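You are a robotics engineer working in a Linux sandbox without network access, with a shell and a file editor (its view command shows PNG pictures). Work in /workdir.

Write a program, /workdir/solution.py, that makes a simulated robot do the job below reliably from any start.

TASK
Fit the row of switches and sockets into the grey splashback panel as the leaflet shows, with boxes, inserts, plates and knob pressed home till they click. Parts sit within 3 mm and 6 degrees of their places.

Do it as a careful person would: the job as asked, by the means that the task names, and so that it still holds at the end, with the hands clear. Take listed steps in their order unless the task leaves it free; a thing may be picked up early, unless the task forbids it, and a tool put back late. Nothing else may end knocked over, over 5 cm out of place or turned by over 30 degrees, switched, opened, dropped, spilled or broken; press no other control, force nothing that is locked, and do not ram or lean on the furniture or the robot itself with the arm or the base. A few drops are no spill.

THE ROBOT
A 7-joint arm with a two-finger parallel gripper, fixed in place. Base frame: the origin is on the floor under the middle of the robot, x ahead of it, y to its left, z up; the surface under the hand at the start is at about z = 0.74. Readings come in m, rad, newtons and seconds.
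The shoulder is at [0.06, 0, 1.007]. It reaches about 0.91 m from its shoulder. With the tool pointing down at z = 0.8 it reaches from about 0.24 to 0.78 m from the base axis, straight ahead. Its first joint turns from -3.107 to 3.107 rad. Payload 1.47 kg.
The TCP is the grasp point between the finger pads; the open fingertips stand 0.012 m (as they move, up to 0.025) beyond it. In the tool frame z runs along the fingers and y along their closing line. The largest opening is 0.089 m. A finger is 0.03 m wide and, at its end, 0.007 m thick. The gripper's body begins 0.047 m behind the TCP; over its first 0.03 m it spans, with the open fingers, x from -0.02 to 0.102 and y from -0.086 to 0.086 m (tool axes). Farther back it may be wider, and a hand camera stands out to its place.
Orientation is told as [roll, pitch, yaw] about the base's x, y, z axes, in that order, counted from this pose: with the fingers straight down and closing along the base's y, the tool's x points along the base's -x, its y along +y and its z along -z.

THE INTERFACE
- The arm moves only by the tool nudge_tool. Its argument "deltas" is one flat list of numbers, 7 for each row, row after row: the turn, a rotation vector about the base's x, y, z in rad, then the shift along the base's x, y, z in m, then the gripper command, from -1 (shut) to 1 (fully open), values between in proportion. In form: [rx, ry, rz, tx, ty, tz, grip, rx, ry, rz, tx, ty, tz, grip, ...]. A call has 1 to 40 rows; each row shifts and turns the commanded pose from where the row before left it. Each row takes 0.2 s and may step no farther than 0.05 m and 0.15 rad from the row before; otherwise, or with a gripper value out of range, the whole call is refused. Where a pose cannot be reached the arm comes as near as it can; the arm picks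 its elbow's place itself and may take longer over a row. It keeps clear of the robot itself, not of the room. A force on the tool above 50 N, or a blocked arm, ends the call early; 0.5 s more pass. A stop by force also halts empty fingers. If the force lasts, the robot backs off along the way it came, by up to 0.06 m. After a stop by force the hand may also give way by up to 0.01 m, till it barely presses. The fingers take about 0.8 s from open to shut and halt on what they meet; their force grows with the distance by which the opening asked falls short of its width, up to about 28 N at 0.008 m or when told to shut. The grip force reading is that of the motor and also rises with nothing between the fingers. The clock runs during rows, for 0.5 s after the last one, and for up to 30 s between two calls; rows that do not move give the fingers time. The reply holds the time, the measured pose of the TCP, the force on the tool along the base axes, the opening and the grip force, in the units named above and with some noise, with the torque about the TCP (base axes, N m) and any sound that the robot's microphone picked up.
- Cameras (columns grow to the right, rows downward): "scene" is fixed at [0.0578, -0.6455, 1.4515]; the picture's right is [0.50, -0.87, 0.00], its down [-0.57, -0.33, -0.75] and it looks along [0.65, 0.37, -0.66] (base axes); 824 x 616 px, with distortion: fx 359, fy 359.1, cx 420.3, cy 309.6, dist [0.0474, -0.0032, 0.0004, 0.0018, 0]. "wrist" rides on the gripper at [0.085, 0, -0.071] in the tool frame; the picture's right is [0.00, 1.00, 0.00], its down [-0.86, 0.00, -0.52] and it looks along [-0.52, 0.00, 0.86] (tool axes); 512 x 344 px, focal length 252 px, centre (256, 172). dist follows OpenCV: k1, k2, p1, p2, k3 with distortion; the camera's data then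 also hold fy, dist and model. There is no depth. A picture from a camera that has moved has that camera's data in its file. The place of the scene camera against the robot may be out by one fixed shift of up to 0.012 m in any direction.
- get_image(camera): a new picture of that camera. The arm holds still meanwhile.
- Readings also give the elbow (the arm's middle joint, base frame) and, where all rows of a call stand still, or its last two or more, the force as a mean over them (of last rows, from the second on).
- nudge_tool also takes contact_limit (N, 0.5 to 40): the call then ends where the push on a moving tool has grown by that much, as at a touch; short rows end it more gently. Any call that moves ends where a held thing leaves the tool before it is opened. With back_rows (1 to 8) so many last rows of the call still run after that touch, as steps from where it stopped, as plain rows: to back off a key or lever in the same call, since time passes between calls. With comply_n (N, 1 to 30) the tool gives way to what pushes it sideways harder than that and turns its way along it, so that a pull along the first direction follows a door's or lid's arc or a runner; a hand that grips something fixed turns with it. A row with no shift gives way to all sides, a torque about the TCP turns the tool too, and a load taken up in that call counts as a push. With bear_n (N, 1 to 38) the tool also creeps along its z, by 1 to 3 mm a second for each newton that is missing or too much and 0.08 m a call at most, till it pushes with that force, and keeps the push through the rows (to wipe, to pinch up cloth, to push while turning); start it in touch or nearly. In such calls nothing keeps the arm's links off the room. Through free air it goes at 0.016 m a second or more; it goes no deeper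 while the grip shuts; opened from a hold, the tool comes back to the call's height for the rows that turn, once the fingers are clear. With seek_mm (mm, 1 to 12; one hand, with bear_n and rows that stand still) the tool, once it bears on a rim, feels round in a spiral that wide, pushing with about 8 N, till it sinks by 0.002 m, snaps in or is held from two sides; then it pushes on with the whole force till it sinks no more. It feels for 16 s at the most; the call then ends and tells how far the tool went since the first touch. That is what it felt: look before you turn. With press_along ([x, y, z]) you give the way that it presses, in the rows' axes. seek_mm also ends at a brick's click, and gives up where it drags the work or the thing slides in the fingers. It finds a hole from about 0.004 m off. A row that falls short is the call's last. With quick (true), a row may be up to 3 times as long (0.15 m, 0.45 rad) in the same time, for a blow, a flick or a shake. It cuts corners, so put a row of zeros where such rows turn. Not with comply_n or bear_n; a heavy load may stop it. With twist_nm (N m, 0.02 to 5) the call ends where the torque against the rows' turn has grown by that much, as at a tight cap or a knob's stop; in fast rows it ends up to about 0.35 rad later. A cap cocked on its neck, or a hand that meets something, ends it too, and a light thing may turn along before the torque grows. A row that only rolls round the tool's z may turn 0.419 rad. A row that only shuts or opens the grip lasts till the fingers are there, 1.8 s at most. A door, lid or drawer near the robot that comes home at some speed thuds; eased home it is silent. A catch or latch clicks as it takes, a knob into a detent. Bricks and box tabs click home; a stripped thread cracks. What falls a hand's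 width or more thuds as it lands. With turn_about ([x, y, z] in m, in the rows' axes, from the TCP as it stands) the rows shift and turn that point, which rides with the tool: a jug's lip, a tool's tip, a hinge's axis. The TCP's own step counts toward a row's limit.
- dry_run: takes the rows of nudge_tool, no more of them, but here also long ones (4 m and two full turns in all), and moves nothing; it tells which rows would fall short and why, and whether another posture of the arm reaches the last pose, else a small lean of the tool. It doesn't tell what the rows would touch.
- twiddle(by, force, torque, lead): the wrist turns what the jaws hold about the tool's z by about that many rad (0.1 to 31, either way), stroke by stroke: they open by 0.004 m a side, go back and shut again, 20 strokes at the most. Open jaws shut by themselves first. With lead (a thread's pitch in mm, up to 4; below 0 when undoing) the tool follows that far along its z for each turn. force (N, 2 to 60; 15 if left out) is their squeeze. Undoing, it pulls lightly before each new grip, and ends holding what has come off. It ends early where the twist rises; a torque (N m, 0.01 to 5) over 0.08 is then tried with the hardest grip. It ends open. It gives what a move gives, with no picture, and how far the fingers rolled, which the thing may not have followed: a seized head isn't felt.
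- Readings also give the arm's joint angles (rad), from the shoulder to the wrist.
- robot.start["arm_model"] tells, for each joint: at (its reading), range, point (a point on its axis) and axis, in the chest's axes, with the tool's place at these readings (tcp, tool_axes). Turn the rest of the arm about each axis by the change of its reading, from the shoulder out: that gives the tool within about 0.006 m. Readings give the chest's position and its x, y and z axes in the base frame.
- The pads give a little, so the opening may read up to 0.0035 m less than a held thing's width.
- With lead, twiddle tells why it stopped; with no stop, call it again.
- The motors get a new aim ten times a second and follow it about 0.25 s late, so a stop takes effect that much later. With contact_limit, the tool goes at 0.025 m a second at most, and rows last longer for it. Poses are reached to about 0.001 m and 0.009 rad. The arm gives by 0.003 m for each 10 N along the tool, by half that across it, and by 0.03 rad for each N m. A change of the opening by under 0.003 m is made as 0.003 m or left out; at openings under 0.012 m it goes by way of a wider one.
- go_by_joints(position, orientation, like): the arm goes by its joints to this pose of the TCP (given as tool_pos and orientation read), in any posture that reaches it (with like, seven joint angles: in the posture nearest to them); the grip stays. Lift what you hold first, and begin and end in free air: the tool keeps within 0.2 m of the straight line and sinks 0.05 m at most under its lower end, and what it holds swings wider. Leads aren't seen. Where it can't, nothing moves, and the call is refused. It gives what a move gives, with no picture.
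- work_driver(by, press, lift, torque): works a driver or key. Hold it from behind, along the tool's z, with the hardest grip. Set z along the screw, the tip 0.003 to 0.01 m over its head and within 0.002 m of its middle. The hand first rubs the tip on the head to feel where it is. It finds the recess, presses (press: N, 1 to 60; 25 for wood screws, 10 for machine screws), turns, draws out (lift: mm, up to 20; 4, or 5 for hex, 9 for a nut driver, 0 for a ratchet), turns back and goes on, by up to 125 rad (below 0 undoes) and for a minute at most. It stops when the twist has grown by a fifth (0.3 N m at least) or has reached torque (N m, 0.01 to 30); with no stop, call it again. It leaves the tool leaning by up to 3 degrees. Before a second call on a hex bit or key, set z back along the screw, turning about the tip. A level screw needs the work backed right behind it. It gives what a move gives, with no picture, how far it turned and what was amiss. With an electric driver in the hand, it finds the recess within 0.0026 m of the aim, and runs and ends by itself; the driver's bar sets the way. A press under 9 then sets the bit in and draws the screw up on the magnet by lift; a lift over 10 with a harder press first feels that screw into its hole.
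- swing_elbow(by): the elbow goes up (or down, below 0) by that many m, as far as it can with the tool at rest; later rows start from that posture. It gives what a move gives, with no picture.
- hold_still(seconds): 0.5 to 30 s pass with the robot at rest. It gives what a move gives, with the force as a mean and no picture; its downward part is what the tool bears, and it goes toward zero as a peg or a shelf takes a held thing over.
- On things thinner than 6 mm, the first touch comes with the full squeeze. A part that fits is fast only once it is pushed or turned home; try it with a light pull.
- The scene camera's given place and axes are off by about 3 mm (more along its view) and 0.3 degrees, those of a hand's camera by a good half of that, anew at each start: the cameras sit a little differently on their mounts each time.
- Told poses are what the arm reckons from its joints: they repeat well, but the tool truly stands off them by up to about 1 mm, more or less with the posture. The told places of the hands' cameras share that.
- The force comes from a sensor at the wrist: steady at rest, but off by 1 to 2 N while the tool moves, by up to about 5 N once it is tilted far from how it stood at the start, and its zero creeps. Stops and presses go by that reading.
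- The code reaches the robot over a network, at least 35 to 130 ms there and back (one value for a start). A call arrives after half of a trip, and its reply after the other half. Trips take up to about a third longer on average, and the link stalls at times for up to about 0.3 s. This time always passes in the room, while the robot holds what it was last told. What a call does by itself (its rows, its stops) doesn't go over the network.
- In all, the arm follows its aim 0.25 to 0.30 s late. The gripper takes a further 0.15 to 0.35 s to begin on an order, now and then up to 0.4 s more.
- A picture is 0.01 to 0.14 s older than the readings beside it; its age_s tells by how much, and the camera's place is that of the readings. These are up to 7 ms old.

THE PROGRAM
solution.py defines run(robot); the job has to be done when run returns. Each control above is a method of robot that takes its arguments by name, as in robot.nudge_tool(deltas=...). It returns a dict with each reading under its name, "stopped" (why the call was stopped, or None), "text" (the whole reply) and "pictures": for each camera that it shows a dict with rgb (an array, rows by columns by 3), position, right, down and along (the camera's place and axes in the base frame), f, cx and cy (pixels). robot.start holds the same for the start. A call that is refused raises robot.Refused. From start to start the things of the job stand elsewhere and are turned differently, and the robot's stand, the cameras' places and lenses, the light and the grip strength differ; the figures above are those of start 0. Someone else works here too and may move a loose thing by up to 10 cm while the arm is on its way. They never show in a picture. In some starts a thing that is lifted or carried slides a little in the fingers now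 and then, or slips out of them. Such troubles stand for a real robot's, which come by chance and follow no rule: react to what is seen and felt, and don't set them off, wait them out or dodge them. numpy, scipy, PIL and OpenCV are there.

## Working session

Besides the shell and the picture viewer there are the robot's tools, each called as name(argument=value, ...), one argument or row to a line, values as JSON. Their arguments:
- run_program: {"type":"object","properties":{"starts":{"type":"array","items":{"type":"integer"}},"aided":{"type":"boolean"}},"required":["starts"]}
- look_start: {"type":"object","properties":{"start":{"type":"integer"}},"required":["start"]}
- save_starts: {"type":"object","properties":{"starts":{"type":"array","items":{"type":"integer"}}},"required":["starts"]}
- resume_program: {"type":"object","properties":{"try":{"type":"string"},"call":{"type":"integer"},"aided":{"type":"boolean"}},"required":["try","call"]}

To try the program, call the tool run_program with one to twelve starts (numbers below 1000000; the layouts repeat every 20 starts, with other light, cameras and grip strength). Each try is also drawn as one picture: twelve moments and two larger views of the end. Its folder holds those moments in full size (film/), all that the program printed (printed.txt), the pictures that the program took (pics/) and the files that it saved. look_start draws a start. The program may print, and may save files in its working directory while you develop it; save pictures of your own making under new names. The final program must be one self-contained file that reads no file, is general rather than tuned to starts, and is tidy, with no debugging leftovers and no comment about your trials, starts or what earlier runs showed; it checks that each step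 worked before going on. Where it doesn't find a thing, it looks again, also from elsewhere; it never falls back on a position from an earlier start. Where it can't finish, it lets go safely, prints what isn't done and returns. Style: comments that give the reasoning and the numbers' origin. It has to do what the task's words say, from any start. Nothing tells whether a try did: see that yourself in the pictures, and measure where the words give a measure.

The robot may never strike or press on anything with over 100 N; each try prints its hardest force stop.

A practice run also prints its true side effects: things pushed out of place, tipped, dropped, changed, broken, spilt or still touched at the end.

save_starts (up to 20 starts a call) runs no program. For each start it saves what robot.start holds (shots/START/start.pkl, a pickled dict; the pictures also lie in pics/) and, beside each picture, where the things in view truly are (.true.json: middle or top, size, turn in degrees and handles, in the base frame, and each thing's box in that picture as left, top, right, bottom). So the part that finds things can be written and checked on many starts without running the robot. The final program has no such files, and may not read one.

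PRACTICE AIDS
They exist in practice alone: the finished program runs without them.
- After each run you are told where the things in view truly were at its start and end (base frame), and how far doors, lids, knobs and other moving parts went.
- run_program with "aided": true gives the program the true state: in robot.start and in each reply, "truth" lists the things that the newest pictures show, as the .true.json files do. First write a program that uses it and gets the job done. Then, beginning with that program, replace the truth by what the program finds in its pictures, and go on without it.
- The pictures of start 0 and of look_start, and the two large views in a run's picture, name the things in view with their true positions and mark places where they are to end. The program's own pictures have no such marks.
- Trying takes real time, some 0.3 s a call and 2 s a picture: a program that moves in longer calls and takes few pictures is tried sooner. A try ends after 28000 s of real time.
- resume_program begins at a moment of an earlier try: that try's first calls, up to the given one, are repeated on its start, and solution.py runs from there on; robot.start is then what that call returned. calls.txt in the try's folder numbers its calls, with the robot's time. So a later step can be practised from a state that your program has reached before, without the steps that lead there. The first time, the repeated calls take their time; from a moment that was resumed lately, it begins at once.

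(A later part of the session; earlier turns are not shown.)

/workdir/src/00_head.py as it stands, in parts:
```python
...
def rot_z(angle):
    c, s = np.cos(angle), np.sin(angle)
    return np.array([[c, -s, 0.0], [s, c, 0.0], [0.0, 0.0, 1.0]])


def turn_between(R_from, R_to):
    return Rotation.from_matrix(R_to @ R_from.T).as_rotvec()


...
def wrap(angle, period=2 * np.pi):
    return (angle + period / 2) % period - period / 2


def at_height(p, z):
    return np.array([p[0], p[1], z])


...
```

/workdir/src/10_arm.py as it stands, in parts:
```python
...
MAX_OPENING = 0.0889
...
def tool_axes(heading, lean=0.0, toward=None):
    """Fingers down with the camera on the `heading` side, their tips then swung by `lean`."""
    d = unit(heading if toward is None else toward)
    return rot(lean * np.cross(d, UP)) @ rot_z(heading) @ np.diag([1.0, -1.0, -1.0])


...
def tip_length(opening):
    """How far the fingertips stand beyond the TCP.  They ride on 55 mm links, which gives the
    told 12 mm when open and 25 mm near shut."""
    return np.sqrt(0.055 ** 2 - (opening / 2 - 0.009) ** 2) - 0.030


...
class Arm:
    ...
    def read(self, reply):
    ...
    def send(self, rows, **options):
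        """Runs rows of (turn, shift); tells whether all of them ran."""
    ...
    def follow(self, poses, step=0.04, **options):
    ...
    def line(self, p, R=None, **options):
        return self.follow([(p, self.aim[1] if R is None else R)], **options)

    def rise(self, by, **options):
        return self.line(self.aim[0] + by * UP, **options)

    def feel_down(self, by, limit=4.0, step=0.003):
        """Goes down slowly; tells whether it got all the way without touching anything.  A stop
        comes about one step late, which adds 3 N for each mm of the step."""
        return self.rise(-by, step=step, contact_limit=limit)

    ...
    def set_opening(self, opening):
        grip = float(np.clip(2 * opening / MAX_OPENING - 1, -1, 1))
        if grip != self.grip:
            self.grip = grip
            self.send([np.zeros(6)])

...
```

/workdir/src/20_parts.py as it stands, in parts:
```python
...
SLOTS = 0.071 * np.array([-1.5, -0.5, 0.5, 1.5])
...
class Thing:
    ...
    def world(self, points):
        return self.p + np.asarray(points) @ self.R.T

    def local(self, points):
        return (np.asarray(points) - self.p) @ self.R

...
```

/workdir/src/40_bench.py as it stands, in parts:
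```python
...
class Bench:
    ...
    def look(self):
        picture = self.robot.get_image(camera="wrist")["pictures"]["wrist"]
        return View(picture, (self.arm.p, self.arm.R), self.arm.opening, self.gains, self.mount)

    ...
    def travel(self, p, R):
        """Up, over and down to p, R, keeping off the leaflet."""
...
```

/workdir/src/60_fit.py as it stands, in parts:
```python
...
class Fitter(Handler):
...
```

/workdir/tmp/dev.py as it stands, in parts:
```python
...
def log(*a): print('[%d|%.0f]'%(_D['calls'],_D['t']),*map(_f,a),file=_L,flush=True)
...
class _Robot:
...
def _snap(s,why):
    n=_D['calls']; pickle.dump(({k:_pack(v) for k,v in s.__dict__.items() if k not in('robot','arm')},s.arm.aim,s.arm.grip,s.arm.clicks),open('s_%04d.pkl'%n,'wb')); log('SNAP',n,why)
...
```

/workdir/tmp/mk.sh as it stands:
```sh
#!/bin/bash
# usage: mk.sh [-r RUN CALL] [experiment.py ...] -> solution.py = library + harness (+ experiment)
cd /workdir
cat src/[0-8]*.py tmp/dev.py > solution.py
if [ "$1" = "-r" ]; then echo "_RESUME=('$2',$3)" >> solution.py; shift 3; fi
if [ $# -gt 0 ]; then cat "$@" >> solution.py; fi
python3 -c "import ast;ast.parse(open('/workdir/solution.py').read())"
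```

View /workdir/tmp/a.png

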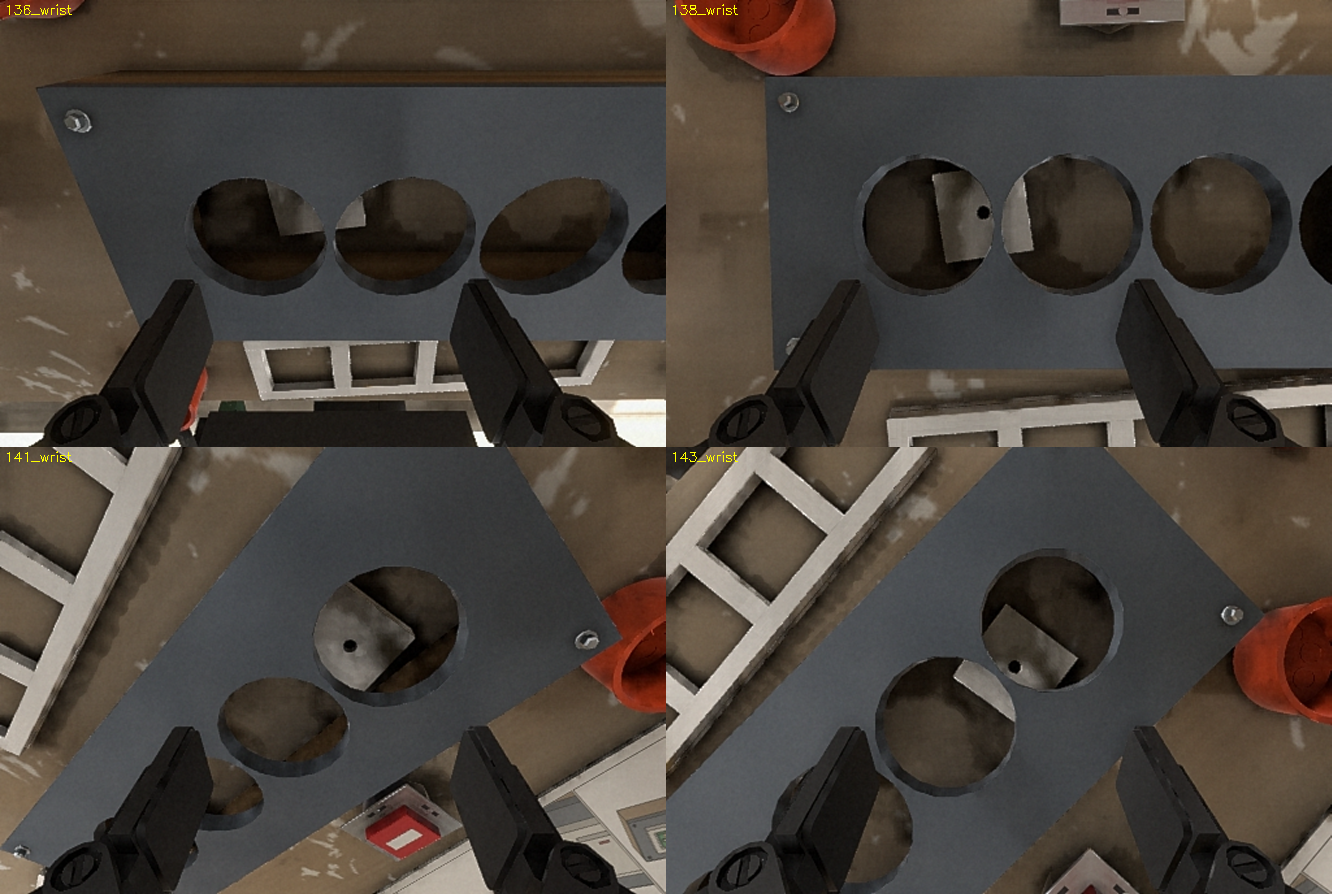

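```bash
cd /workdir; cat > tmp/trap.py <<'E'
def tp(j,name,look=True):
    """truth of a part in panel coordinates"""
    if look: j.look()
    T=[t for t in _D['truth'] or [] if name in t['name']]
    if not T:
        j.robot.get_image(camera='scene'); T=[t for t in _D['truth'] or [] if name in t['name']]
    if not T: return None
    t=T[0]; return j.panel.local(np.array(t['centre'])),wrap(np.radians(t['yaw'])-j.panel.yaw,np.pi/2),t['tilt'],t['foot_top_z']
def tip(j):
    a=j.arm; return j.panel.local(a.p+tip_length(a.opening)*a.R[:,2])
def st(j,tag,name,look=True):
    t=tp(j,name) if look else None
    log(tag,'tip',tip(j)*1e3,'F',j.panel.R.T@j.arm.force,'open %.1f'%(j.arm.opening*1e3),t and (t[0]*1e3,round(np.degrees(t[1])),t[2],t[3]),j.arm.reply['stopped'] and 'STOP')
    return t
def pose(j,q,R,opening=0.0):
    return j.panel.world(q)-tip_length(opening)*R[:,2],R
def drag(j,name,at,shift,turn,top,force=4.0):
    arm=j.arm; P=j.panel; R=tool_axes(P.yaw+np.pi/2-turn/2)
    arm.follow([(at_height(arm.p,max(arm.p[2],P.p[2]+0.09)),arm.aim[1]),pose(j,[at[0],at[1],0.07],R),pose(j,[at[0],at[1],top+0.008],R)],step=0.02)
    arm.feel_down(0.014); st(j,' touch',name,False)
    n=int(np.linalg.norm(shift)/0.003)+2
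    arm.send([np.zeros(6)]*2+[np.r_[0,0,turn,P.R@np.r_[shift,0]]/n]*n,bear_n=force); arm.aim=arm.p,arm.R
    st(j,' dragged',name,False)
    arm.follow([pose(j,[*tip(j)[:2],0.075],arm.R)],step=0.02)
E
cat > tmp/e9.py <<'E'
def run(robot):
    j=Fitter(_Robot(robot)); arm=j.arm; P=j.panel; N='dimmer plate'; hx=SLOTS[0]
    arm.set_opening(0.0); R=tool_axes(P.yaw+np.pi/2)
    j.travel(*pose(j,[hx,0,0.08],R)); t=st(j,'start',N)
    for k in range(3):
        c,yaw=t[0][:2],t[1]; goal=np.array([hx,0.030]); shift=goal-c
        shift*=min(1,0.026/np.linalg.norm(shift))
        at=np.array([hx,0])-shift/2
        at=c+np.clip(at-c,-0.018,0.018)
        arm_=at-c; shift=shift+(rot_z(-yaw)[:2,:2]@arm_-arm_)
        log('drag',at*1e3,shift*1e3,yaw)
        drag(j,N,at,shift,-yaw,0.0125); t=st(j,'after',N)
    _snap(j,'at batten')
E
tmp/mk.sh -r 040_start131 41 tmp/trap.py tmp/e9.py
```

```text
(no output)
```

resume_program(
  try="040_start131",
  call=41,
  aided=true,
)

```text
start 131: the program ran to its end; ended at 110 s after 18 calls; force stops 0; side effects: none; picture: runs/041_start131/film.png
truly, at the start (base frame, m): cover frame middle [0.365, -0.028, 0.746], turned -86.0 degrees; flush box middle [0.34, 0.197, 0.758], turned 81.0 degrees; flush box middle [0.525, 0.3, 0.758], turned 37.0 degrees; flush box middle [0.644, 0.186, 0.758], turned -179.0 degrees; flush box middle [0.468, 0.473, 0.758], turned 16.0 degrees; red light switch insert middle [0.664, -0.018, 0.758], turned 92.0 degrees; blue dimmer insert middle [0.354, -0.289, 0.766], turned 56.0 degrees; black socket insert middle [0.696, -0.422, 0.758], turned 83.0 degrees; green aerial insert middle [0.374, -0.442, 0.758], turned 86.0 degrees; rocker plate middle [0.549, -0.236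, 0.748], turned -11.0 degrees; dimmer plate middle [0.524, 0.06, 0.746], turned 8.0 degrees; socket plate middle [0.521, -0.34, 0.748], turned -74.0 degrees; aerial plate middle [0.661, 0.311, 0.748], turned -147.0 degrees; dimmer knob middle [0.595, -0.515, 0.747], turned 31.0 degrees; leaflet middle [0.847, 0.007, 0.873], turned -83.0 degrees
truly, at the end (base frame, m): cover frame middle [0.365, -0.028, 0.746], turned -86.0 degrees; flush box middle [0.34, 0.197, 0.758], turned 81.0 degrees; flush box middle [0.525, 0.3, 0.758], turned 37.0 degrees; flush box middle [0.644, 0.186, 0.758], turned -179.0 degrees; flush box middle [0.468, 0.473, 0.758], turned 16.0 degrees; red light switch insert middle [0.664, -0.018, 0.758], turned 92.0 degrees; blue dimmer insert middle [0.354, -0.289, 0.766], turned 56.0 degrees; black socket insert middle [0.696, -0.422, 0.758], turned 83.0 degrees; green aerial insert middle [0.374, -0.442, 0.758], turned 86.0 degrees; rocker plate middle [0.549, -0.236, 0.748], turned -11.0 degrees; dimmer plate middle [0.536, 0.077, 0.746], turned 0.0 degrees; socket plate middle [0.521, -0.34, 0.748], turned -74.0 degrees; aerial plate middle [0.661, 0.311, 0.748], turned -147.0 degrees; dimmer knob middle [0.595, -0.515, 0.747], turned 31.0 degrees; leaflet middle [0.847, 0.007, 0.873], turned -83.0 degrees
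```

```bash
cd /workdir; tmp/L "" . 260
```

```text
[44|87] start tip [-107.     0.6   79.7] F [-0.5  0.5  0.1] open 0.0 (array([-80.1,   6.6,   5.9]), 8, 0, [0.74, 0.752]) None
[44|87] drag [-96.8  -8.6] [-21.4  19.7] 0.1399
[46|90]  touch tip [-96.5  -8.1  12.1] F [-0.4  0.2  0.4] open 0.0 None STOP
[47|94]  dragged tip [-117.6   11.8   12.2] F [ 0.9 -1.9  3.5] open 0.0 None None
[49|95] after tip [-117.5   11.7   73.7] F [-0.5  0.3 -0.1] open 0.0 (array([-95.1,  18.6,   5.9]), -1, 0, [0.74, 0.752]) None
[49|95] drag [-100.8    0.6] [-11.1  11.3] -0.0172
[51|99]  touch tip [-101.     0.7   12.4] F [-0.6  0.2  0.5] open 0.0 None STOP
[52|101]  dragged tip [-111.1   11.    12.2] F [ 0.8 -1.9  3.5] open 0.0 None None
[54|103] after tip [-112.    12.1   73.9] F [-0.5  0.4 -0.2] open 0.0 (array([-96.1,  18.6,   5.9]), -1, 0, [0.74, 0.752]) None
[54|103] drag [-101.3    0.6] [-10.1  11.3] -0.0172
[56|106]  touch tip [-102.5    1.8   12.1] F [-0.6 -0.   0.9] open 0.0 None STOP
[57|108]  dragged tip [-112.    13.    12.1] F [0.3 0.  2.6] open 0.0 None None
[59|110] after tip [-112.4   12.6   73.8] F [-0.5  0.3  0. ] open 0.0 (array([-97.1,  18.6,   5.9]), 0, 0, [0.74, 0.752]) None
[59|110] SNAP 59 at batten
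```

```bash
cd /workdir; cat > tmp/e10.py <<'E'
def run(robot):
    j=Fitter(_Robot(robot)); arm=j.arm; P=j.panel; N='dimmer plate'; hx=SLOTS[0]
    t=st(j,'start',N)
    drag(j,N,[-0.101,0.010],np.array([-0.0095,-0.003]),0,0.0125); t=st(j,'after',N)
    drag(j,N,[hx,0.005],np.array([0,0.006]),0,0.0125); t=st(j,'after',N)
    arm.rise(0.02)
    def axes(lean): return tool_axes(P.yaw,lean,P.yaw-np.pi/2)
    j.travel(*pose(j,[hx,0,0.09],axes(0)))
    _snap(j,'ready')
    lean=0.28
    def face(y,z,lean):   # pose with the leading tip edge at y,z
        R=axes(lean); lead=P.R@[0,np.cos(lean),-np.sin(lean)]
        return P.world([hx,y,z])-0.007*lead-tip_length(0)*R[:,2],R
    arm.follow([face(0.001,0.07,lean),face(-0.003,0.04,lean),face(-0.012,0.018,lean)],step=0.008); st(j,'in',N,False)
    arm.line(*face(-0.012,0.004,lean),step=0.002,contact_limit=4.0); st(j,'low',N,False)
    arm.feel_down(0.006,step=0.001); st(j,'bench',N)
    arm.line(arm.p+P.R@[0,0.006,0],step=0.001,contact_limit=6.0); st(j,'touch',N)
    _snap(j,'touch')
    along=[float(x) for x in P.R@[0,1,0]]
    T=0.0125
    def edge(a): return np.array([0.046-T*np.sin(a)-0.055*np.cos(a),0.055*np.sin(a)])
    def leanat(a): return lean*np.clip(1-(a-0.25)/0.5,0,1)
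    arm.send([np.zeros(6)]*3,bear_n=8.0,press_along=along); st(j,'bear',N)
    A=np.radians(np.arange(0,57,2.0))
    for seg in (A[:6],A[5:11],A[10:16],A[15:21],A[20:26],A[25:]):
        ps=[face(*edge(a),leanat(a)) for a in seg]
        rows=[np.r_[turn_between(a[1],b[1]),b[0]-a[0]] for a,b in zip(ps,ps[1:])]
        arm.send(rows,bear_n=8.0,press_along=along); st(j,'arc %.0f'%np.degrees(seg[-1]),N)
    _snap(j,'rim')
    for k in range(5):
        arm.send([np.r_[0,0,0,P.R@[0,0.0004,0.0005]]]*4,bear_n=8.0,press_along=along); st(j,'on',N)
E
tmp/mk.sh -r 041_start131 59 tmp/trap.py tmp/e10.py
```

```text
(no output)
```

resume_program(
  try="041_start131",
  call=59,
  aided=true,
)

```text
start 131: the program ran to its end; ended at 157 s after 43 calls; force stops 0; side effects: none; picture: runs/042_start131/film.png
truly, at the start (base frame, m): cover frame middle [0.365, -0.028, 0.746], turned -86.0 degrees; flush box middle [0.34, 0.197, 0.758], turned 81.0 degrees; flush box middle [0.525, 0.3, 0.758], turned 37.0 degrees; flush box middle [0.644, 0.186, 0.758], turned -179.0 degrees; flush box middle [0.468, 0.473, 0.758], turned 16.0 degrees; red light switch insert middle [0.664, -0.018, 0.758], turned 92.0 degrees; blue dimmer insert middle [0.354, -0.289, 0.766], turned 56.0 degrees; black socket insert middle [0.696, -0.422, 0.758], turned 83.0 degrees; green aerial insert middle [0.374, -0.442, 0.758], turned 86.0 degrees; rocker plate middle [0.549, -0.236, 0.748], turned -11.0 degrees; dimmer plate middle [0.524, 0.06, 0.746], turned 8.0 degrees; socket plate middle [0.521, -0.34, 0.748], turned -74.0 degrees; aerial plate middle [0.661, 0.311, 0.748], turned -147.0 degrees; dimmer knob middle [0.595, -0.515, 0.747], turned 31.0 degrees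; leaflet middle [0.847, 0.007, 0.873], turned -83.0 degrees
truly, at the end (base frame, m): cover frame middle [0.365, -0.028, 0.746], turned -86.0 degrees; flush box middle [0.34, 0.197, 0.758], turned 81.0 degrees; flush box middle [0.525, 0.3, 0.758], turned 37.0 degrees; flush box middle [0.644, 0.186, 0.758], turned -179.0 degrees; flush box middle [0.468, 0.473, 0.758], turned 16.0 degrees; red light switch insert middle [0.664, -0.018, 0.758], turned 92.0 degrees; blue dimmer insert middle [0.354, -0.289, 0.766], turned 56.0 degrees; black socket insert middle [0.696, -0.422, 0.758], turned 83.0 degrees; green aerial insert middle [0.374, -0.442, 0.758], turned 86.0 degrees; rocker plate middle [0.549, -0.236, 0.748], turned -11.0 degrees; dimmer plate middle [0.537, 0.087, 0.746], turned 0.0 degrees; socket plate middle [0.521, -0.34, 0.748], turned -74.0 degrees; aerial plate middle [0.661, 0.311, 0.748], turned -147.0 degrees; dimmer knob middle [0.595, -0.515, 0.747], turned 31.0 degrees; leaflet middle [0.847, 0.007, 0.873], turned -83.0 degrees
```

```bash
cd /workdir; tmp/L "" . 260
```

```text
[60|0] start tip [-112.3   12.5   74. ] F [-0.5  0.4  0.1] open 0.0 (array([-97.1,  18.6,   5.9]), 0, 0, [0.74, 0.752]) None
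[62|114]  touch tip [-101.4   10.    12.2] F [-0.5  0.5  0.2] open 0.0 None STOP
[63|116]  dragged tip [-109.5    8.    12.3] F [0.6 0.5 3.6] open 0.0 None None
[65|117] after tip [-110.3    7.    73.3] F [-0.7  0.2  0. ] open 0.0 (array([-106.1,   16.6,    5.9]), 0, 0, [0.74, 0.752]) None
[67|120]  touch tip [-105.9    4.7   12.2] F [-0.5  0.1  0.8] open 0.0 None STOP
[68|122]  dragged tip [-106.6    8.3   12.3] F [-0.1 -6.6  7.1] open 0.0 None None
[70|124] after tip [-106.4   10.3   73.2] F [-0.7  0.1  0. ] open 0.0 (array([-106.1,   19.6,    5.9]), 0, 0, [0.74, 0.752]) None
[72|128] SNAP 72 ready
[73|131] in tip [-106.1  -18.5   21. ] F [-0.6 -0.2  0.3] open 0.0 None None
[74|133] low tip [-106.3  -18.4   12.2] F [-0.3 -0.8  1.6] open 0.0 None STOP
[76|135] bench tip [-106.3  -17.7   12.2] F [-0.4 -0.3  1.3] open 0.0 (array([-106.1,   19.6,    5.9]), 0, 0, [0.74, 0.752]) STOP
[78|137] touch tip [-106.5  -14.1   13. ] F [-0.4 -1.3  2.6] open 0.0 (array([-107.1,   19.6,    5.9]), 0, 0, [0.74, 0.752]) STOP
[78|137] SNAP 78 touch
[80|138] bear tip [-106.7  -10.6   13.4] F [-0.9 -3.6  5.2] open 0.0 (array([-107.1,   19.6,    5.9]), 0, 0, [0.74, 0.752]) None
[82|140] arc 10 tip [-106.4    0.7   21.6] F [-0.5 -0.4  0.2] open 0.0 (array([-107.1,   19.6,    5.9]), 0, 0, [0.74, 0.752]) None
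[84|142] arc 20 tip [-106.7   14.2   28.8] F [-0.3 -4.7 -1. ] open 0.0 (array([-107.1,   19.6,    5.9]), 0, 0, [0.74, 0.752]) None
[86|144] arc 30 tip [-106.9   17.9   35.4] F [-1.2 -7.5 -1. ] open 0.0 (array([-107.1,   19.6,    5.9]), 0, 0, [0.74, 0.752]) None
[88|146] arc 40 tip [-106.5   20.3   39.2] F [-1.3 -9.  -4.9] open 0.0 (array([-107.1,   19.6,    5.9]), 0, 0, [0.74, 0.752]) None
[90|147] arc 50 tip [-106.8   20.6   44.2] F [ -0.7 -10.9  -6.2] open 0.0 (array([-107.1,   19.6,    5.9]), 0, 0, [0.74, 0.752]) None
[92|149] arc 56 tip [-106.5   28.4   55.9] F [-1.  -3.1  1.5] open 0.0 (array([-107.1,   19.6,    5.9]), 0, 0, [0.74, 0.752]) None
[92|149] SNAP 92 rim
[94|150] on tip [-106.5   28.5   55.9] F [ 0.3 -8.4  0.3] open 0.0 (array([-107.1,   19.6,    5.9]), 0, 0, [0.74, 0.752]) None
[96|152] on tip [-106.5   28.5   55.9] F [-0.4 -8.6 -2.6] open 0.0 (array([-107.1,   19.6,    5.9]), 0, 0, [0.74, 0.752]) None
[98|154] on tip [-106.5   35.2   62.5] F [-0.9  0.4  0.2] open 0.0 (array([-107.1,   19.6,    5.9]), 0, 0, [0.74, 0.752]) None
[100|155] on tip [-106.6   50.6   63.7] F [-0.6  0.3  0. ] open 0.0 (array([-107.1,   19.6,    5.9]), 0, 0, [0.74, 0.752]) None
[102|157] on tip [-106.5   66.1   65.5] F [-0.8  0.2  0.3] open 0.0 (array([-107.1,   19.6,    5.9]), 0, 0, [0.74, 0.752]) None
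```

```bash
cd /workdir; cat > tmp/e10.py <<'E'
def run(robot):
    j=Fitter(_Robot(robot)); arm=j.arm; P=j.panel; N='dimmer plate'; hx=SLOTS[0]
    def axes(lean): return tool_axes(P.yaw,lean,P.yaw-np.pi/2)
    lean=0.35
    def face(y,z,lean):   # pose with the leading tip edge at y,z
        R=axes(lean); lead=P.R@[0,np.cos(lean),-np.sin(lean)]
        return P.world([hx,y,z])-0.0105*lead-tip_length(0)*R[:,2],R
    arm.follow([face(0.006,0.07,lean),face(-0.004,0.04,lean),face(-0.012,0.018,lean)],step=0.008); st(j,'in',N,False)
    arm.line(*face(-0.0145,0.004,lean),step=0.002,contact_limit=4.0); st(j,'low',N,False)
    arm.feel_down(0.006,step=0.001); st(j,'bench',N)
    arm.line(arm.p+P.R@[0,0.006,0],step=0.001,contact_limit=6.0); st(j,'touch',N)
    _snap(j,'touch')
    along=[float(x) for x in P.R@[0,1,0]]
    T=0.0125
    def edge(a): return np.array([0.047-T*np.sin(a)-0.055*np.cos(a),0.055*np.sin(a)])
    def leanat(a): return lean*np.clip(1-(a-0.35)/0.5,0,1)
    arm.send([np.zeros(6)]*3,bear_n=8.0,press_along=along); st(j,'bear',N)
    A=np.radians(np.arange(0,57,2.0))
    for seg in (A[:6],A[5:11],A[10:16],A[15:21],A[20:26],A[25:]):
        ps=[face(*edge(a),leanat(a)) for a in seg]
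        rows=[np.r_[turn_between(a[1],b[1]),b[0]-a[0]] for a,b in zip(ps,ps[1:])]
        arm.send(rows,bear_n=8.0,press_along=along); t=st(j,'arc %.0f'%np.degrees(seg[-1]),N)
        if t and t[2]<2: return
    _snap(j,'rim')
    for k in range(3):
        arm.send([np.r_[0,0,0,P.R@[0,0.0004,0.0005]]]*4,bear_n=8.0,press_along=along); st(j,'on',N)
E
tmp/mk.sh -r 042_start131 72 tmp/trap.py tmp/e10.py
```

```text
(no output)
```

resume_program(
  try="042_start131",
  call=72,
  aided=true,
)

```text
start 131: the program ran to its end; ended at 140 s after 10 calls; force stops 0; side effects: none; picture: runs/043_start131/film.png
truly, at the start (base frame, m): cover frame middle [0.365, -0.028, 0.746], turned -86.0 degrees; flush box middle [0.34, 0.197, 0.758], turned 81.0 degrees; flush box middle [0.525, 0.3, 0.758], turned 37.0 degrees; flush box middle [0.644, 0.186, 0.758], turned -179.0 degrees; flush box middle [0.468, 0.473, 0.758], turned 16.0 degrees; red light switch insert middle [0.664, -0.018, 0.758], turned 92.0 degrees; blue dimmer insert middle [0.354, -0.289, 0.766], turned 56.0 degrees; black socket insert middle [0.696, -0.422, 0.758], turned 83.0 degrees; green aerial insert middle [0.374, -0.442, 0.758], turned 86.0 degrees; rocker plate middle [0.549, -0.236, 0.748], turned -11.0 degrees; dimmer plate middle [0.524, 0.06, 0.746], turned 8.0 degrees; socket plate middle [0.521, -0.34, 0.748], turned -74.0 degrees; aerial plate middle [0.661, 0.311, 0.748], turned -147.0 degrees; dimmer knob middle [0.595, -0.515, 0.747], turned 31.0 degrees; leaflet middle [0.847, 0.007, 0.873], turned -83.0 degrees
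truly, at the end (base frame, m): cover frame middle [0.365, -0.028, 0.746], turned -86.0 degrees; flush box middle [0.34, 0.197, 0.758], turned 81.0 degrees; flush box middle [0.525, 0.3, 0.758], turned 37.0 degrees; flush box middle [0.644, 0.186, 0.758], turned -179.0 degrees; flush box middle [0.468, 0.473, 0.758], turned 16.0 degrees; red light switch insert middle [0.664, -0.018, 0.758], turned 92.0 degrees; blue dimmer insert middle [0.354, -0.289, 0.766], turned 56.0 degrees; black socket insert middle [0.696, -0.422, 0.758], turned 83.0 degrees; green aerial insert middle [0.374, -0.442, 0.758], turned 86.0 degrees; rocker plate middle [0.549, -0.236, 0.748], turned -11.0 degrees; dimmer plate middle [0.537, 0.086, 0.746], turned 0.0 degrees; socket plate middle [0.521, -0.34, 0.748], turned -74.0 degrees; dimmer knob middle [0.595, -0.515, 0.747], turned 31.0 degrees; leaflet middle [0.847, 0.007, 0.873], turned -83.0 degrees
```

```bash
cd /workdir; tmp/L "" . 260
```

```text
[73|131] in tip [-106.3  -21.7   21.5] F [-0.6 -0.3  0.4] open 0.0 None None
[74|133] low tip [-106.7  -21.8   17.2] F [-0.5 -0.8  1.3] open 0.0 None STOP
[76|134] bench tip [-106.7  -21.8   16.6] F [-0.5 -0.2  0.8] open 0.0 (array([-106.1,   19.6,    5.9]), 0, 0, [0.74, 0.752]) STOP
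[78|137] touch tip [-106.3  -15.3   16.7] F [ 0.1 -1.   2.1] open 0.0 (array([-106.1,   19.6,    5.9]), 0, 0, [0.74, 0.752]) None
[78|137] SNAP 78 touch
[80|138] bear tip [-107.    -8.8   16.9] F [-0.4 -0.6  0.8] open 0.0 (array([-106.1,   19.6,    5.9]), 0, 0, [0.74, 0.752]) None
[82|140] arc 10 tip [-106.4    5.5   25.7] F [-0.5 -0.5  0.5] open 0.0 (array([-106.1,   19.6,    5.9]), 0, 0, [0.74, 0.752]) None
```

```bash
cd /workdir; python3 - <<'E'
s=open('tmp/e10.py').read()
s=s.replace("tool_axes(P.yaw,lean,P.yaw-np.pi/2)","tool_axes(P.yaw+np.pi/2,lean,P.yaw-np.pi/2)").replace("lean=0.35","lean=0.17").replace("0.0105*lead","0.0145*lead")
s=s.replace("arm.follow([face(0.006,0.07,lean),face(-0.004,0.04,lean),face(-0.012,0.018,lean)],step=0.008)","j.travel(*face(0.006,0.08,lean)); arm.follow([face(-0.003,0.04,lean),face(-0.008,0.018,lean)],step=0.008)").replace("face(-0.0145,0.004,lean)","face(-0.0115,0.004,lean)").replace("(a-0.35)/0.5","(a-0.25)/0.5")
open('tmp/e10.py','w').write(s)
E
tmp/mk.sh -r 042_start131 72 tmp/trap.py tmp/e10.py
```

```text
(no output)
```

resume_program(
  try="042_start131",
  call=72,
  aided=true,
)

```text
start 131: the program ran to its end; ended at 158 s after 27 calls; force stops 0; side effects: row dimmer face is still touched; picture: runs/044_start131/film.png
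truly, at the start (base frame, m): cover frame middle [0.365, -0.028, 0.746], turned -86.0 degrees; flush box middle [0.34, 0.197, 0.758], turned 81.0 degrees; flush box middle [0.525, 0.3, 0.758], turned 37.0 degrees; flush box middle [0.644, 0.186, 0.758], turned -179.0 degrees; flush box middle [0.468, 0.473, 0.758], turned 16.0 degrees; red light switch insert middle [0.664, -0.018, 0.758], turned 92.0 degrees; blue dimmer insert middle [0.354, -0.289, 0.766], turned 56.0 degrees; black socket insert middle [0.696, -0.422, 0.758], turned 83.0 degrees; green aerial insert middle [0.374, -0.442, 0.758], turned 86.0 degrees; rocker plate middle [0.549, -0.236, 0.748], turned -11.0 degrees; dimmer plate middle [0.524, 0.06, 0.746], turned 8.0 degrees; socket plate middle [0.521, -0.34, 0.748], turned -74.0 degrees; aerial plate middle [0.661, 0.311, 0.748], turned -147.0 degrees; dimmer knob middle [0.595, -0.515, 0.747], turned 31.0 degrees; leaflet middle [0.847, 0.007, 0.873], turned -83.0 degrees
truly, at the end (base frame, m): cover frame middle [0.365, -0.028, 0.746], turned -86.0 degrees; flush box middle [0.34, 0.197, 0.758], turned 81.0 degrees; flush box middle [0.525, 0.3, 0.758], turned 37.0 degrees; flush box middle [0.644, 0.186, 0.758], turned -179.0 degrees; flush box middle [0.468, 0.473, 0.758], turned 16.0 degrees; red light switch insert middle [0.664, -0.018, 0.758], turned 92.0 degrees; blue dimmer insert middle [0.354, -0.289, 0.766], turned 56.0 degrees; black socket insert middle [0.696, -0.422, 0.758], turned 83.0 degrees; green aerial insert middle [0.374, -0.442, 0.758], turned 86.0 degrees; rocker plate middle [0.549, -0.236, 0.748], turned -11.0 degrees; dimmer plate middle [0.536, 0.086, 0.751], turned 0.0 degrees; socket plate middle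 [0.521, -0.34, 0.748], turned -74.0 degrees; aerial plate middle [0.661, 0.311, 0.748], turned -147.0 degrees; dimmer knob middle [0.595, -0.515, 0.747], turned 31.0 degrees; leaflet middle [0.847, 0.007, 0.873], turned -83.0 degrees
```

```bash
cd /workdir; tmp/L "" . 260
```

```text
[74|135] in tip [-106.6  -22.3   20.4] F [-0.6 -0.   0.1] open 0.0 None None
[75|137] low tip [-106.6  -24.4    7.1] F [-0.4  2.1  1.2] open 0.0 None None
[77|138] bench tip [-106.7  -24.6    5.9] F [-0.4  1.2  0.5] open 0.0 (array([-106.1,   19.6,    5.9]), 0, 0, [0.74, 0.752]) STOP
[79|140] touch tip [-106.6  -24.2    6.6] F [-0.4 -0.8  0.6] open 0.0 (array([-106.1,   19.6,    5.9]), 0, 0, [0.74, 0.752]) STOP
[79|140] SNAP 79 touch
[81|142] bear tip [-106.5  -24.     6.5] F [ 0.8 -8.7  5. ] open 0.0 (array([-106.1,   19.6,    5.9]), 0, 0, [0.74, 0.752]) None
[83|143] arc 10 tip [-106.8  -23.8   13.6] F [-0.2 -8.3  0.9] open 0.0 (array([-106.1,   18.6,    9.9]), 0, 8, [0.74, 0.76]) None
[85|145] arc 20 tip [-106.7  -23.4   15.7] F [ -2.2  -3.5 -12.2] open 0.0 (array([-106.1,   18.6,   10.9]), 0, 10, [0.74, 0.762]) None
[87|147] arc 30 tip [-106.7  -23.3   15.7] F [ -4.4  -4.9 -23.8] open 0.0 (array([-106.1,   18.6,   10.9]), 0, 10, [0.74, 0.762]) None
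[89|149] arc 40 tip [-106.7  -23.1   15.9] F [ -4.2  -7.4 -30.9] open 0.0 (array([-106.1,   18.6,   10.9]), 0, 11, [0.74, 0.762]) None
[90|151] STOPPED nudge_tool stopped in row 5: the arm was blocked (hand on something outside); the commanded pose is now the measured one
[91|151] arc 50 tip [-106.6  -23.5   15.8] F [-1.1 -0.6 -2.9] open 0.0 (array([-106.1,   18.6,   10.9]), 0, 10, [0.74, 0.762]) STOP
[93|153] arc 56 tip [-106.6  -23.6   15.7] F [  0.2 -14.   -0.6] open 0.0 (array([-106.1,   18.6,   10.9]), 0, 10, [0.74, 0.762]) None
[93|153] SNAP 93 rim
[95|154] on tip [-106.6  -23.6   15.8] F [-0.9 -7.3 -7.5] open 0.0 (array([-106.1,   18.6,   10.9]), 0, 10, [0.74, 0.762]) None
[97|156] on tip [-106.6  -23.5   16. ] F [ -0.5  -7.8 -10.2] open 0.0 (array([-106.1,   18.6,   10.9]), 0, 10, [0.74, 0.762]) None
[99|158] on tip [-106.7  -23.1   16.6] F [ -1.   -8.5 -11.4] open 0.0 (array([-106.1,   18.6,   10.9]), 0, 11, [0.74, 0.763]) None
```

```bash
cd /workdir; python3 - <<'E'
s=open('tmp/e10.py').read()
s=s.replace("tool_axes(P.yaw+np.pi/2,lean,P.yaw-np.pi/2)","tool_axes(P.yaw,lean,P.yaw-np.pi/2)").replace("lean=0.17","lean=0.19").replace("0.0145*lead","0.0105*lead")
s=s.replace("face(-0.008,0.018,lean)","face(-0.010,0.018,lean)").replace("face(-0.0115,0.004,lean)","face(-0.0112,0.004,lean)").replace("(a-0.25)/0.5","(a-0.15)/0.3")
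open('tmp/e10.py','w').write(s)
E
tmp/mk.sh -r 042_start131 72 tmp/trap.py tmp/e10.py
```

```text
(no output)
```

resume_program(
  try="042_start131",
  call=72,
  aided=true,
)

```text
start 131: the program ran to its end; ended at 147 s after 17 calls; force stops 0; side effects: none; picture: runs/045_start131/film.png
truly, at the start (base frame, m): cover frame middle [0.365, -0.028, 0.746], turned -86.0 degrees; flush box middle [0.34, 0.197, 0.758], turned 81.0 degrees; flush box middle [0.525, 0.3, 0.758], turned 37.0 degrees; flush box middle [0.644, 0.186, 0.758], turned -179.0 degrees; flush box middle [0.468, 0.473, 0.758], turned 16.0 degrees; red light switch insert middle [0.664, -0.018, 0.758], turned 92.0 degrees; blue dimmer insert middle [0.354, -0.289, 0.766], turned 56.0 degrees; black socket insert middle [0.696, -0.422, 0.758], turned 83.0 degrees; green aerial insert middle [0.374, -0.442, 0.758], turned 86.0 degrees; rocker plate middle [0.549, -0.236, 0.748], turned -11.0 degrees; dimmer plate middle [0.524, 0.06, 0.746], turned 8.0 degrees; socket plate middle [0.521, -0.34, 0.748], turned -74.0 degrees; aerial plate middle [0.661, 0.311, 0.748], turned -147.0 degrees; dimmer knob middle [0.595, -0.515, 0.747], turned 31.0 degrees; leaflet middle [0.847, 0.007, 0.873], turned -83.0 degrees
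truly, at the end (base frame, m): cover frame middle [0.365, -0.028, 0.746], turned -86.0 degrees; flush box middle [0.34, 0.197, 0.758], turned 81.0 degrees; flush box middle [0.525, 0.3, 0.758], turned 37.0 degrees; flush box middle [0.644, 0.186, 0.758], turned -179.0 degrees; flush box middle [0.468, 0.473, 0.758], turned 16.0 degrees; red light switch insert middle [0.664, -0.018, 0.758], turned 92.0 degrees; blue dimmer insert middle [0.354, -0.289, 0.766], turned 56.0 degrees; black socket insert middle [0.696, -0.422, 0.758], turned 83.0 degrees; green aerial insert middle [0.374, -0.442, 0.758], turned 86.0 degrees; rocker plate middle [0.549, -0.236, 0.748], turned -11.0 degrees; dimmer plate middle [0.537, 0.087, 0.746], turned 0.0 degrees; socket plate middle [0.521, -0.34, 0.748], turned -74.0 degrees; aerial plate middle [0.661, 0.311, 0.748], turned -147.0 degrees; dimmer knob middle [0.595, -0.515, 0.747], turned 31.0 degrees; leaflet middle [0.847, 0.007, 0.873], turned -83.0 degrees
```

```bash
cd /workdir; tmp/L "" . 260
```

```text
[74|132] in tip [-106.1  -19.8   20.8] F [-0.5 -0.   0.3] open 0.0 None None
[75|135] low tip [-106.2  -20.1    7.1] F [0.1 0.2 2.4] open 0.0 None None
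[77|136] bench tip [-106.5  -21.1    7. ] F [-0.4 -0.2  1. ] open 0.0 (array([-107.1,   18.6,    5.9]), 0, 0, [0.74, 0.753]) STOP
[79|138] touch tip [-106.6  -15.2    7.4] F [-0.1 -2.7  2.1] open 0.0 (array([-107.1,   19.6,    5.9]), 0, 0, [0.74, 0.752]) None
[79|138] SNAP 79 touch
[81|140] bear tip [-106.6  -15.1    7.5] F [ -0.3 -10.3   7.5] open 0.0 (array([-107.1,   19.6,    5.9]), 0, 0, [0.74, 0.752]) None
[83|141] arc 10 tip [-106.8  -14.6   13.7] F [-0.9 -7.   0.5] open 0.0 (array([-107.1,   18.6,    8.9]), 0, 7, [0.74, 0.759]) None
[85|143] arc 20 tip [-107.4  -13.2   21.8] F [-0.2 -9.6  1.6] open 0.0 (array([-107.1,   18.6,   12.9]), 0, 16, [0.74, 0.767]) None
[87|145] arc 30 tip [-106.3  -10.1   31.7] F [-1.  -6.9  3.2] open 0.0 (array([-106.1,   19.6,   17.9]), 0, 27, [0.74, 0.776]) None
[89|147] arc 40 tip [-106.8   14.7   39.8] F [-0.9  0.4  0.1] open 0.0 (array([-107.1,   19.6,    5.9]), 0, 0, [0.74, 0.752]) None
```

```bash
cd /workdir; cat > tmp/e10.py <<'E'
def run(robot):
    j=Fitter(_Robot(robot)); arm=j.arm; P=j.panel; N='dimmer plate'; hx=SLOTS[0]
    def axes(lean): return tool_axes(P.yaw,lean,P.yaw-np.pi/2)
    lean=0.14; F=15.0
    def face(y,z,lean):   # pose with the leading tip edge at y,z
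        R=axes(lean); lead=P.R@[0,np.cos(lean),-np.sin(lean)]
        return P.world([hx,y,z])-0.007*lead-tip_length(0)*R[:,2],R
    j.travel(*face(0.006,0.08,lean)); arm.follow([face(-0.006,0.04,lean),face(-0.012,0.018,lean)],step=0.008); st(j,'in',N,False)
    arm.line(*face(-0.012,0.007,lean),step=0.002,contact_limit=4.0); st(j,'low',N,False)
    arm.feel_down(0.006,step=0.001); st(j,'bench',N,False)
    T=0.0125; H=0.004
    def edge(a): return np.array([0.047-(T-H)*np.sin(a)-0.055*np.cos(a),0.055*np.sin(a)+H*np.cos(a)])
    def leanat(a): return lean-0.77*a
    def along(a): return [float(x) for x in P.R@[0,np.cos(a),-np.sin(a)]]
    arm.send([np.zeros(6)]*4,bear_n=F,press_along=along(0)); st(j,'bear',N)
    _snap(j,'touch')
    for a0 in range(0,56,8):
        seg=np.radians(np.arange(a0,a0+8.1,1.6))
        ps=[face(*edge(a),leanat(a)) for a in seg]
        rows=[np.r_[turn_between(a[1],b[1]),b[0]-a[0]] for a,b in zip(ps,ps[1:])]
        arm.send(rows,bear_n=F,press_along=along(max(seg.mean()-0.1,0))); t=st(j,'arc %.0f'%np.degrees(seg[-1]),N)
        if t and t[2]<2: return
    _snap(j,'rim')
    a=np.radians(55); n=P.R@[0,np.sin(a),np.cos(a)]
    arm.grip=2*0.016/MAX_OPENING-1
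    arm.send([np.zeros(6)]*4,bear_n=F,press_along=along(a)); st(j,'opened',N)
    for k in range(5):
        arm.send([np.r_[0,0,0,0.001*n]]*2,bear_n=F,press_along=along(a)); st(j,'slide',N)
E
tmp/mk.sh -r 042_start131 72 tmp/trap.py tmp/e10.py
```

```text
(no output)
```

resume_program(
  try="042_start131",
  call=72,
  aided=true,
)

```text
start 131: the program ran to its end; ended at 160 s after 32 calls; force stops 0; side effects: row dimmer face is still touched; picture: runs/046_start131/film.png
truly, at the start (base frame, m): cover frame middle [0.365, -0.028, 0.746], turned -86.0 degrees; flush box middle [0.34, 0.197, 0.758], turned 81.0 degrees; flush box middle [0.525, 0.3, 0.758], turned 37.0 degrees; flush box middle [0.644, 0.186, 0.758], turned -179.0 degrees; flush box middle [0.468, 0.473, 0.758], turned 16.0 degrees; red light switch insert middle [0.664, -0.018, 0.758], turned 92.0 degrees; blue dimmer insert middle [0.354, -0.289, 0.766], turned 56.0 degrees; black socket insert middle [0.696, -0.422, 0.758], turned 83.0 degrees; green aerial insert middle [0.374, -0.442, 0.758], turned 86.0 degrees; rocker plate middle [0.549, -0.236, 0.748], turned -11.0 degrees; dimmer plate middle [0.524, 0.06, 0.746], turned 8.0 degrees; socket plate middle [0.521, -0.34, 0.748], turned -74.0 degrees; aerial plate middle [0.661, 0.311, 0.748], turned -147.0 degrees; dimmer knob middle [0.595, -0.515, 0.747], turned 31.0 degrees; leaflet middle [0.847, 0.007, 0.873], turned -83.0 degrees
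truly, at the end (base frame, m): cover frame middle [0.365, -0.028, 0.746], turned -86.0 degrees; flush box middle [0.34, 0.197, 0.758], turned 81.0 degrees; flush box middle [0.525, 0.3, 0.758], turned 37.0 degrees; flush box middle [0.644, 0.186, 0.758], turned -179.0 degrees; flush box middle [0.468, 0.473, 0.758], turned 16.0 degrees; red light switch insert middle [0.664, -0.018, 0.758], turned 92.0 degrees; blue dimmer insert middle [0.354, -0.289, 0.766], turned 56.0 degrees; black socket insert middle [0.696, -0.422, 0.758], turned 83.0 degrees; green aerial insert middle [0.374, -0.442, 0.758], turned 86.0 degrees; rocker plate middle [0.549, -0.236, 0.748], turned -11.0 degrees; dimmer plate middle [0.548, 0.087, 0.768], turned 0.0 degrees; socket plate middle [0.521, -0.34, 0.748], turned -74.0 degrees; aerial plate middle [0.661, 0.311, 0.748], turned -147.0 degrees; dimmer knob middle [0.595, -0.515, 0.747], turned 31.0 degrees; leaflet middle [0.847, 0.007, 0.873], turned -83.0 degrees
```

```bash
cd /workdir; tmp/L "" . 260
```

```text
[74|132] in tip [-106.3  -19.    19.7] F [-0.5  0.1  0.4] open 0.0 None None
[75|134] low tip [-106.   -18.6    8.9] F [-0.5 -0.   0.2] open 0.0 None None
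[76|136] bench tip [-106.4  -18.7    6.3] F [-0.5 -0.3  0.5] open 0.0 None STOP
[78|138] bear tip [-107.1  -15.8    6.6] F [ -0.5 -17.    9.7] open 0.0 (array([-106.1,   19.6,    5.9]), 0, 0, [0.74, 0.752]) None
[78|138] SNAP 78 touch
[80|140] arc 8 tip [-106.7  -14.7    7.9] F [ -0.7 -13.6   0.3] open 0.0 (array([-106.1,   19.6,    6.9]), 0, 2, [0.74, 0.754]) None
[82|141] arc 16 tip [-107.3  -14.    14.2] F [ -2.  -17.4   2. ] open 0.0 (array([-107.1,   18.6,    9.9]), 0, 9, [0.74, 0.761]) None
[84|143] arc 24 tip [-107.9  -12.3   23.1] F [ -2.9 -18.6   4.8] open 0.0 (array([-107.1,   18.6,   14.9]), 0, 19, [0.74, 0.769]) None
[86|145] arc 32 tip [-107.8   -7.7   32.8] F [ -2.  -15.3   8.2] open 0.0 (array([-108.1,   19.6,   18.9]), 0, 31, [0.74, 0.779]) None
[88|147] arc 40 tip [-107.9   -1.4   40.2] F [ -1.6 -12.8  10.5] open 0.0 (array([-107.1,   22.6,   22.9]), 0, 42, [0.74, 0.786]) None
[90|149] arc 48 tip [-107.5    7.5   46.6] F [-1.4 -9.  12.3] open 0.0 (array([-107.1,   25.6,   25.9]), 0, 55, [0.74, 0.792]) None
[92|150] arc 56 tip [-107.5   12.4   49.6] F [-2.  -8.4 12.2] open 0.0 (array([-107.1,   27.6,   26.9]), 0, 61, [0.74, 0.794]) None
[92|150] SNAP 92 rim
[94|153] opened tip [-106.7   15.9   46.8] F [-0.5 -3.3  9.8] open 11.9 (array([-107.1,   26.6,   25.9]), 0, 58, [0.74, 0.793]) None
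[96|154] slide tip [-106.8   19.4   44.3] F [-1.2 -2.3  7.1] open 17.1 (array([-107.1,   27.6,   26.9]), 0, 61, [0.74, 0.794]) None
[98|156] slide tip [-106.8   23.9   45.9] F [-0.7 -3.1 11.6] open 16.8 (array([-107.1,   29.6,   26.9]), 0, 66, [0.74, 0.795]) None
[100|157] slide tip [-106.7   24.8   46. ] F [-0.4 -6.2 14. ] open 16.8 (array([-107.1,   30.6,   26.9]), 0, 67, [0.74, 0.795]) None
[102|158] slide tip [-106.6   24.8   45.9] F [-1.7 -9.2 13.8] open 16.8 (array([-107.1,   30.6,   26.9]), 0, 67, [0.74, 0.795]) None
[104|160] slide tip [-106.6   24.7   46. ] F [-1.3 -9.8 10.7] open 16.8 (array([-107.1,   30.6,   27.9]), 0, 67, [0.74, 0.795]) None
```

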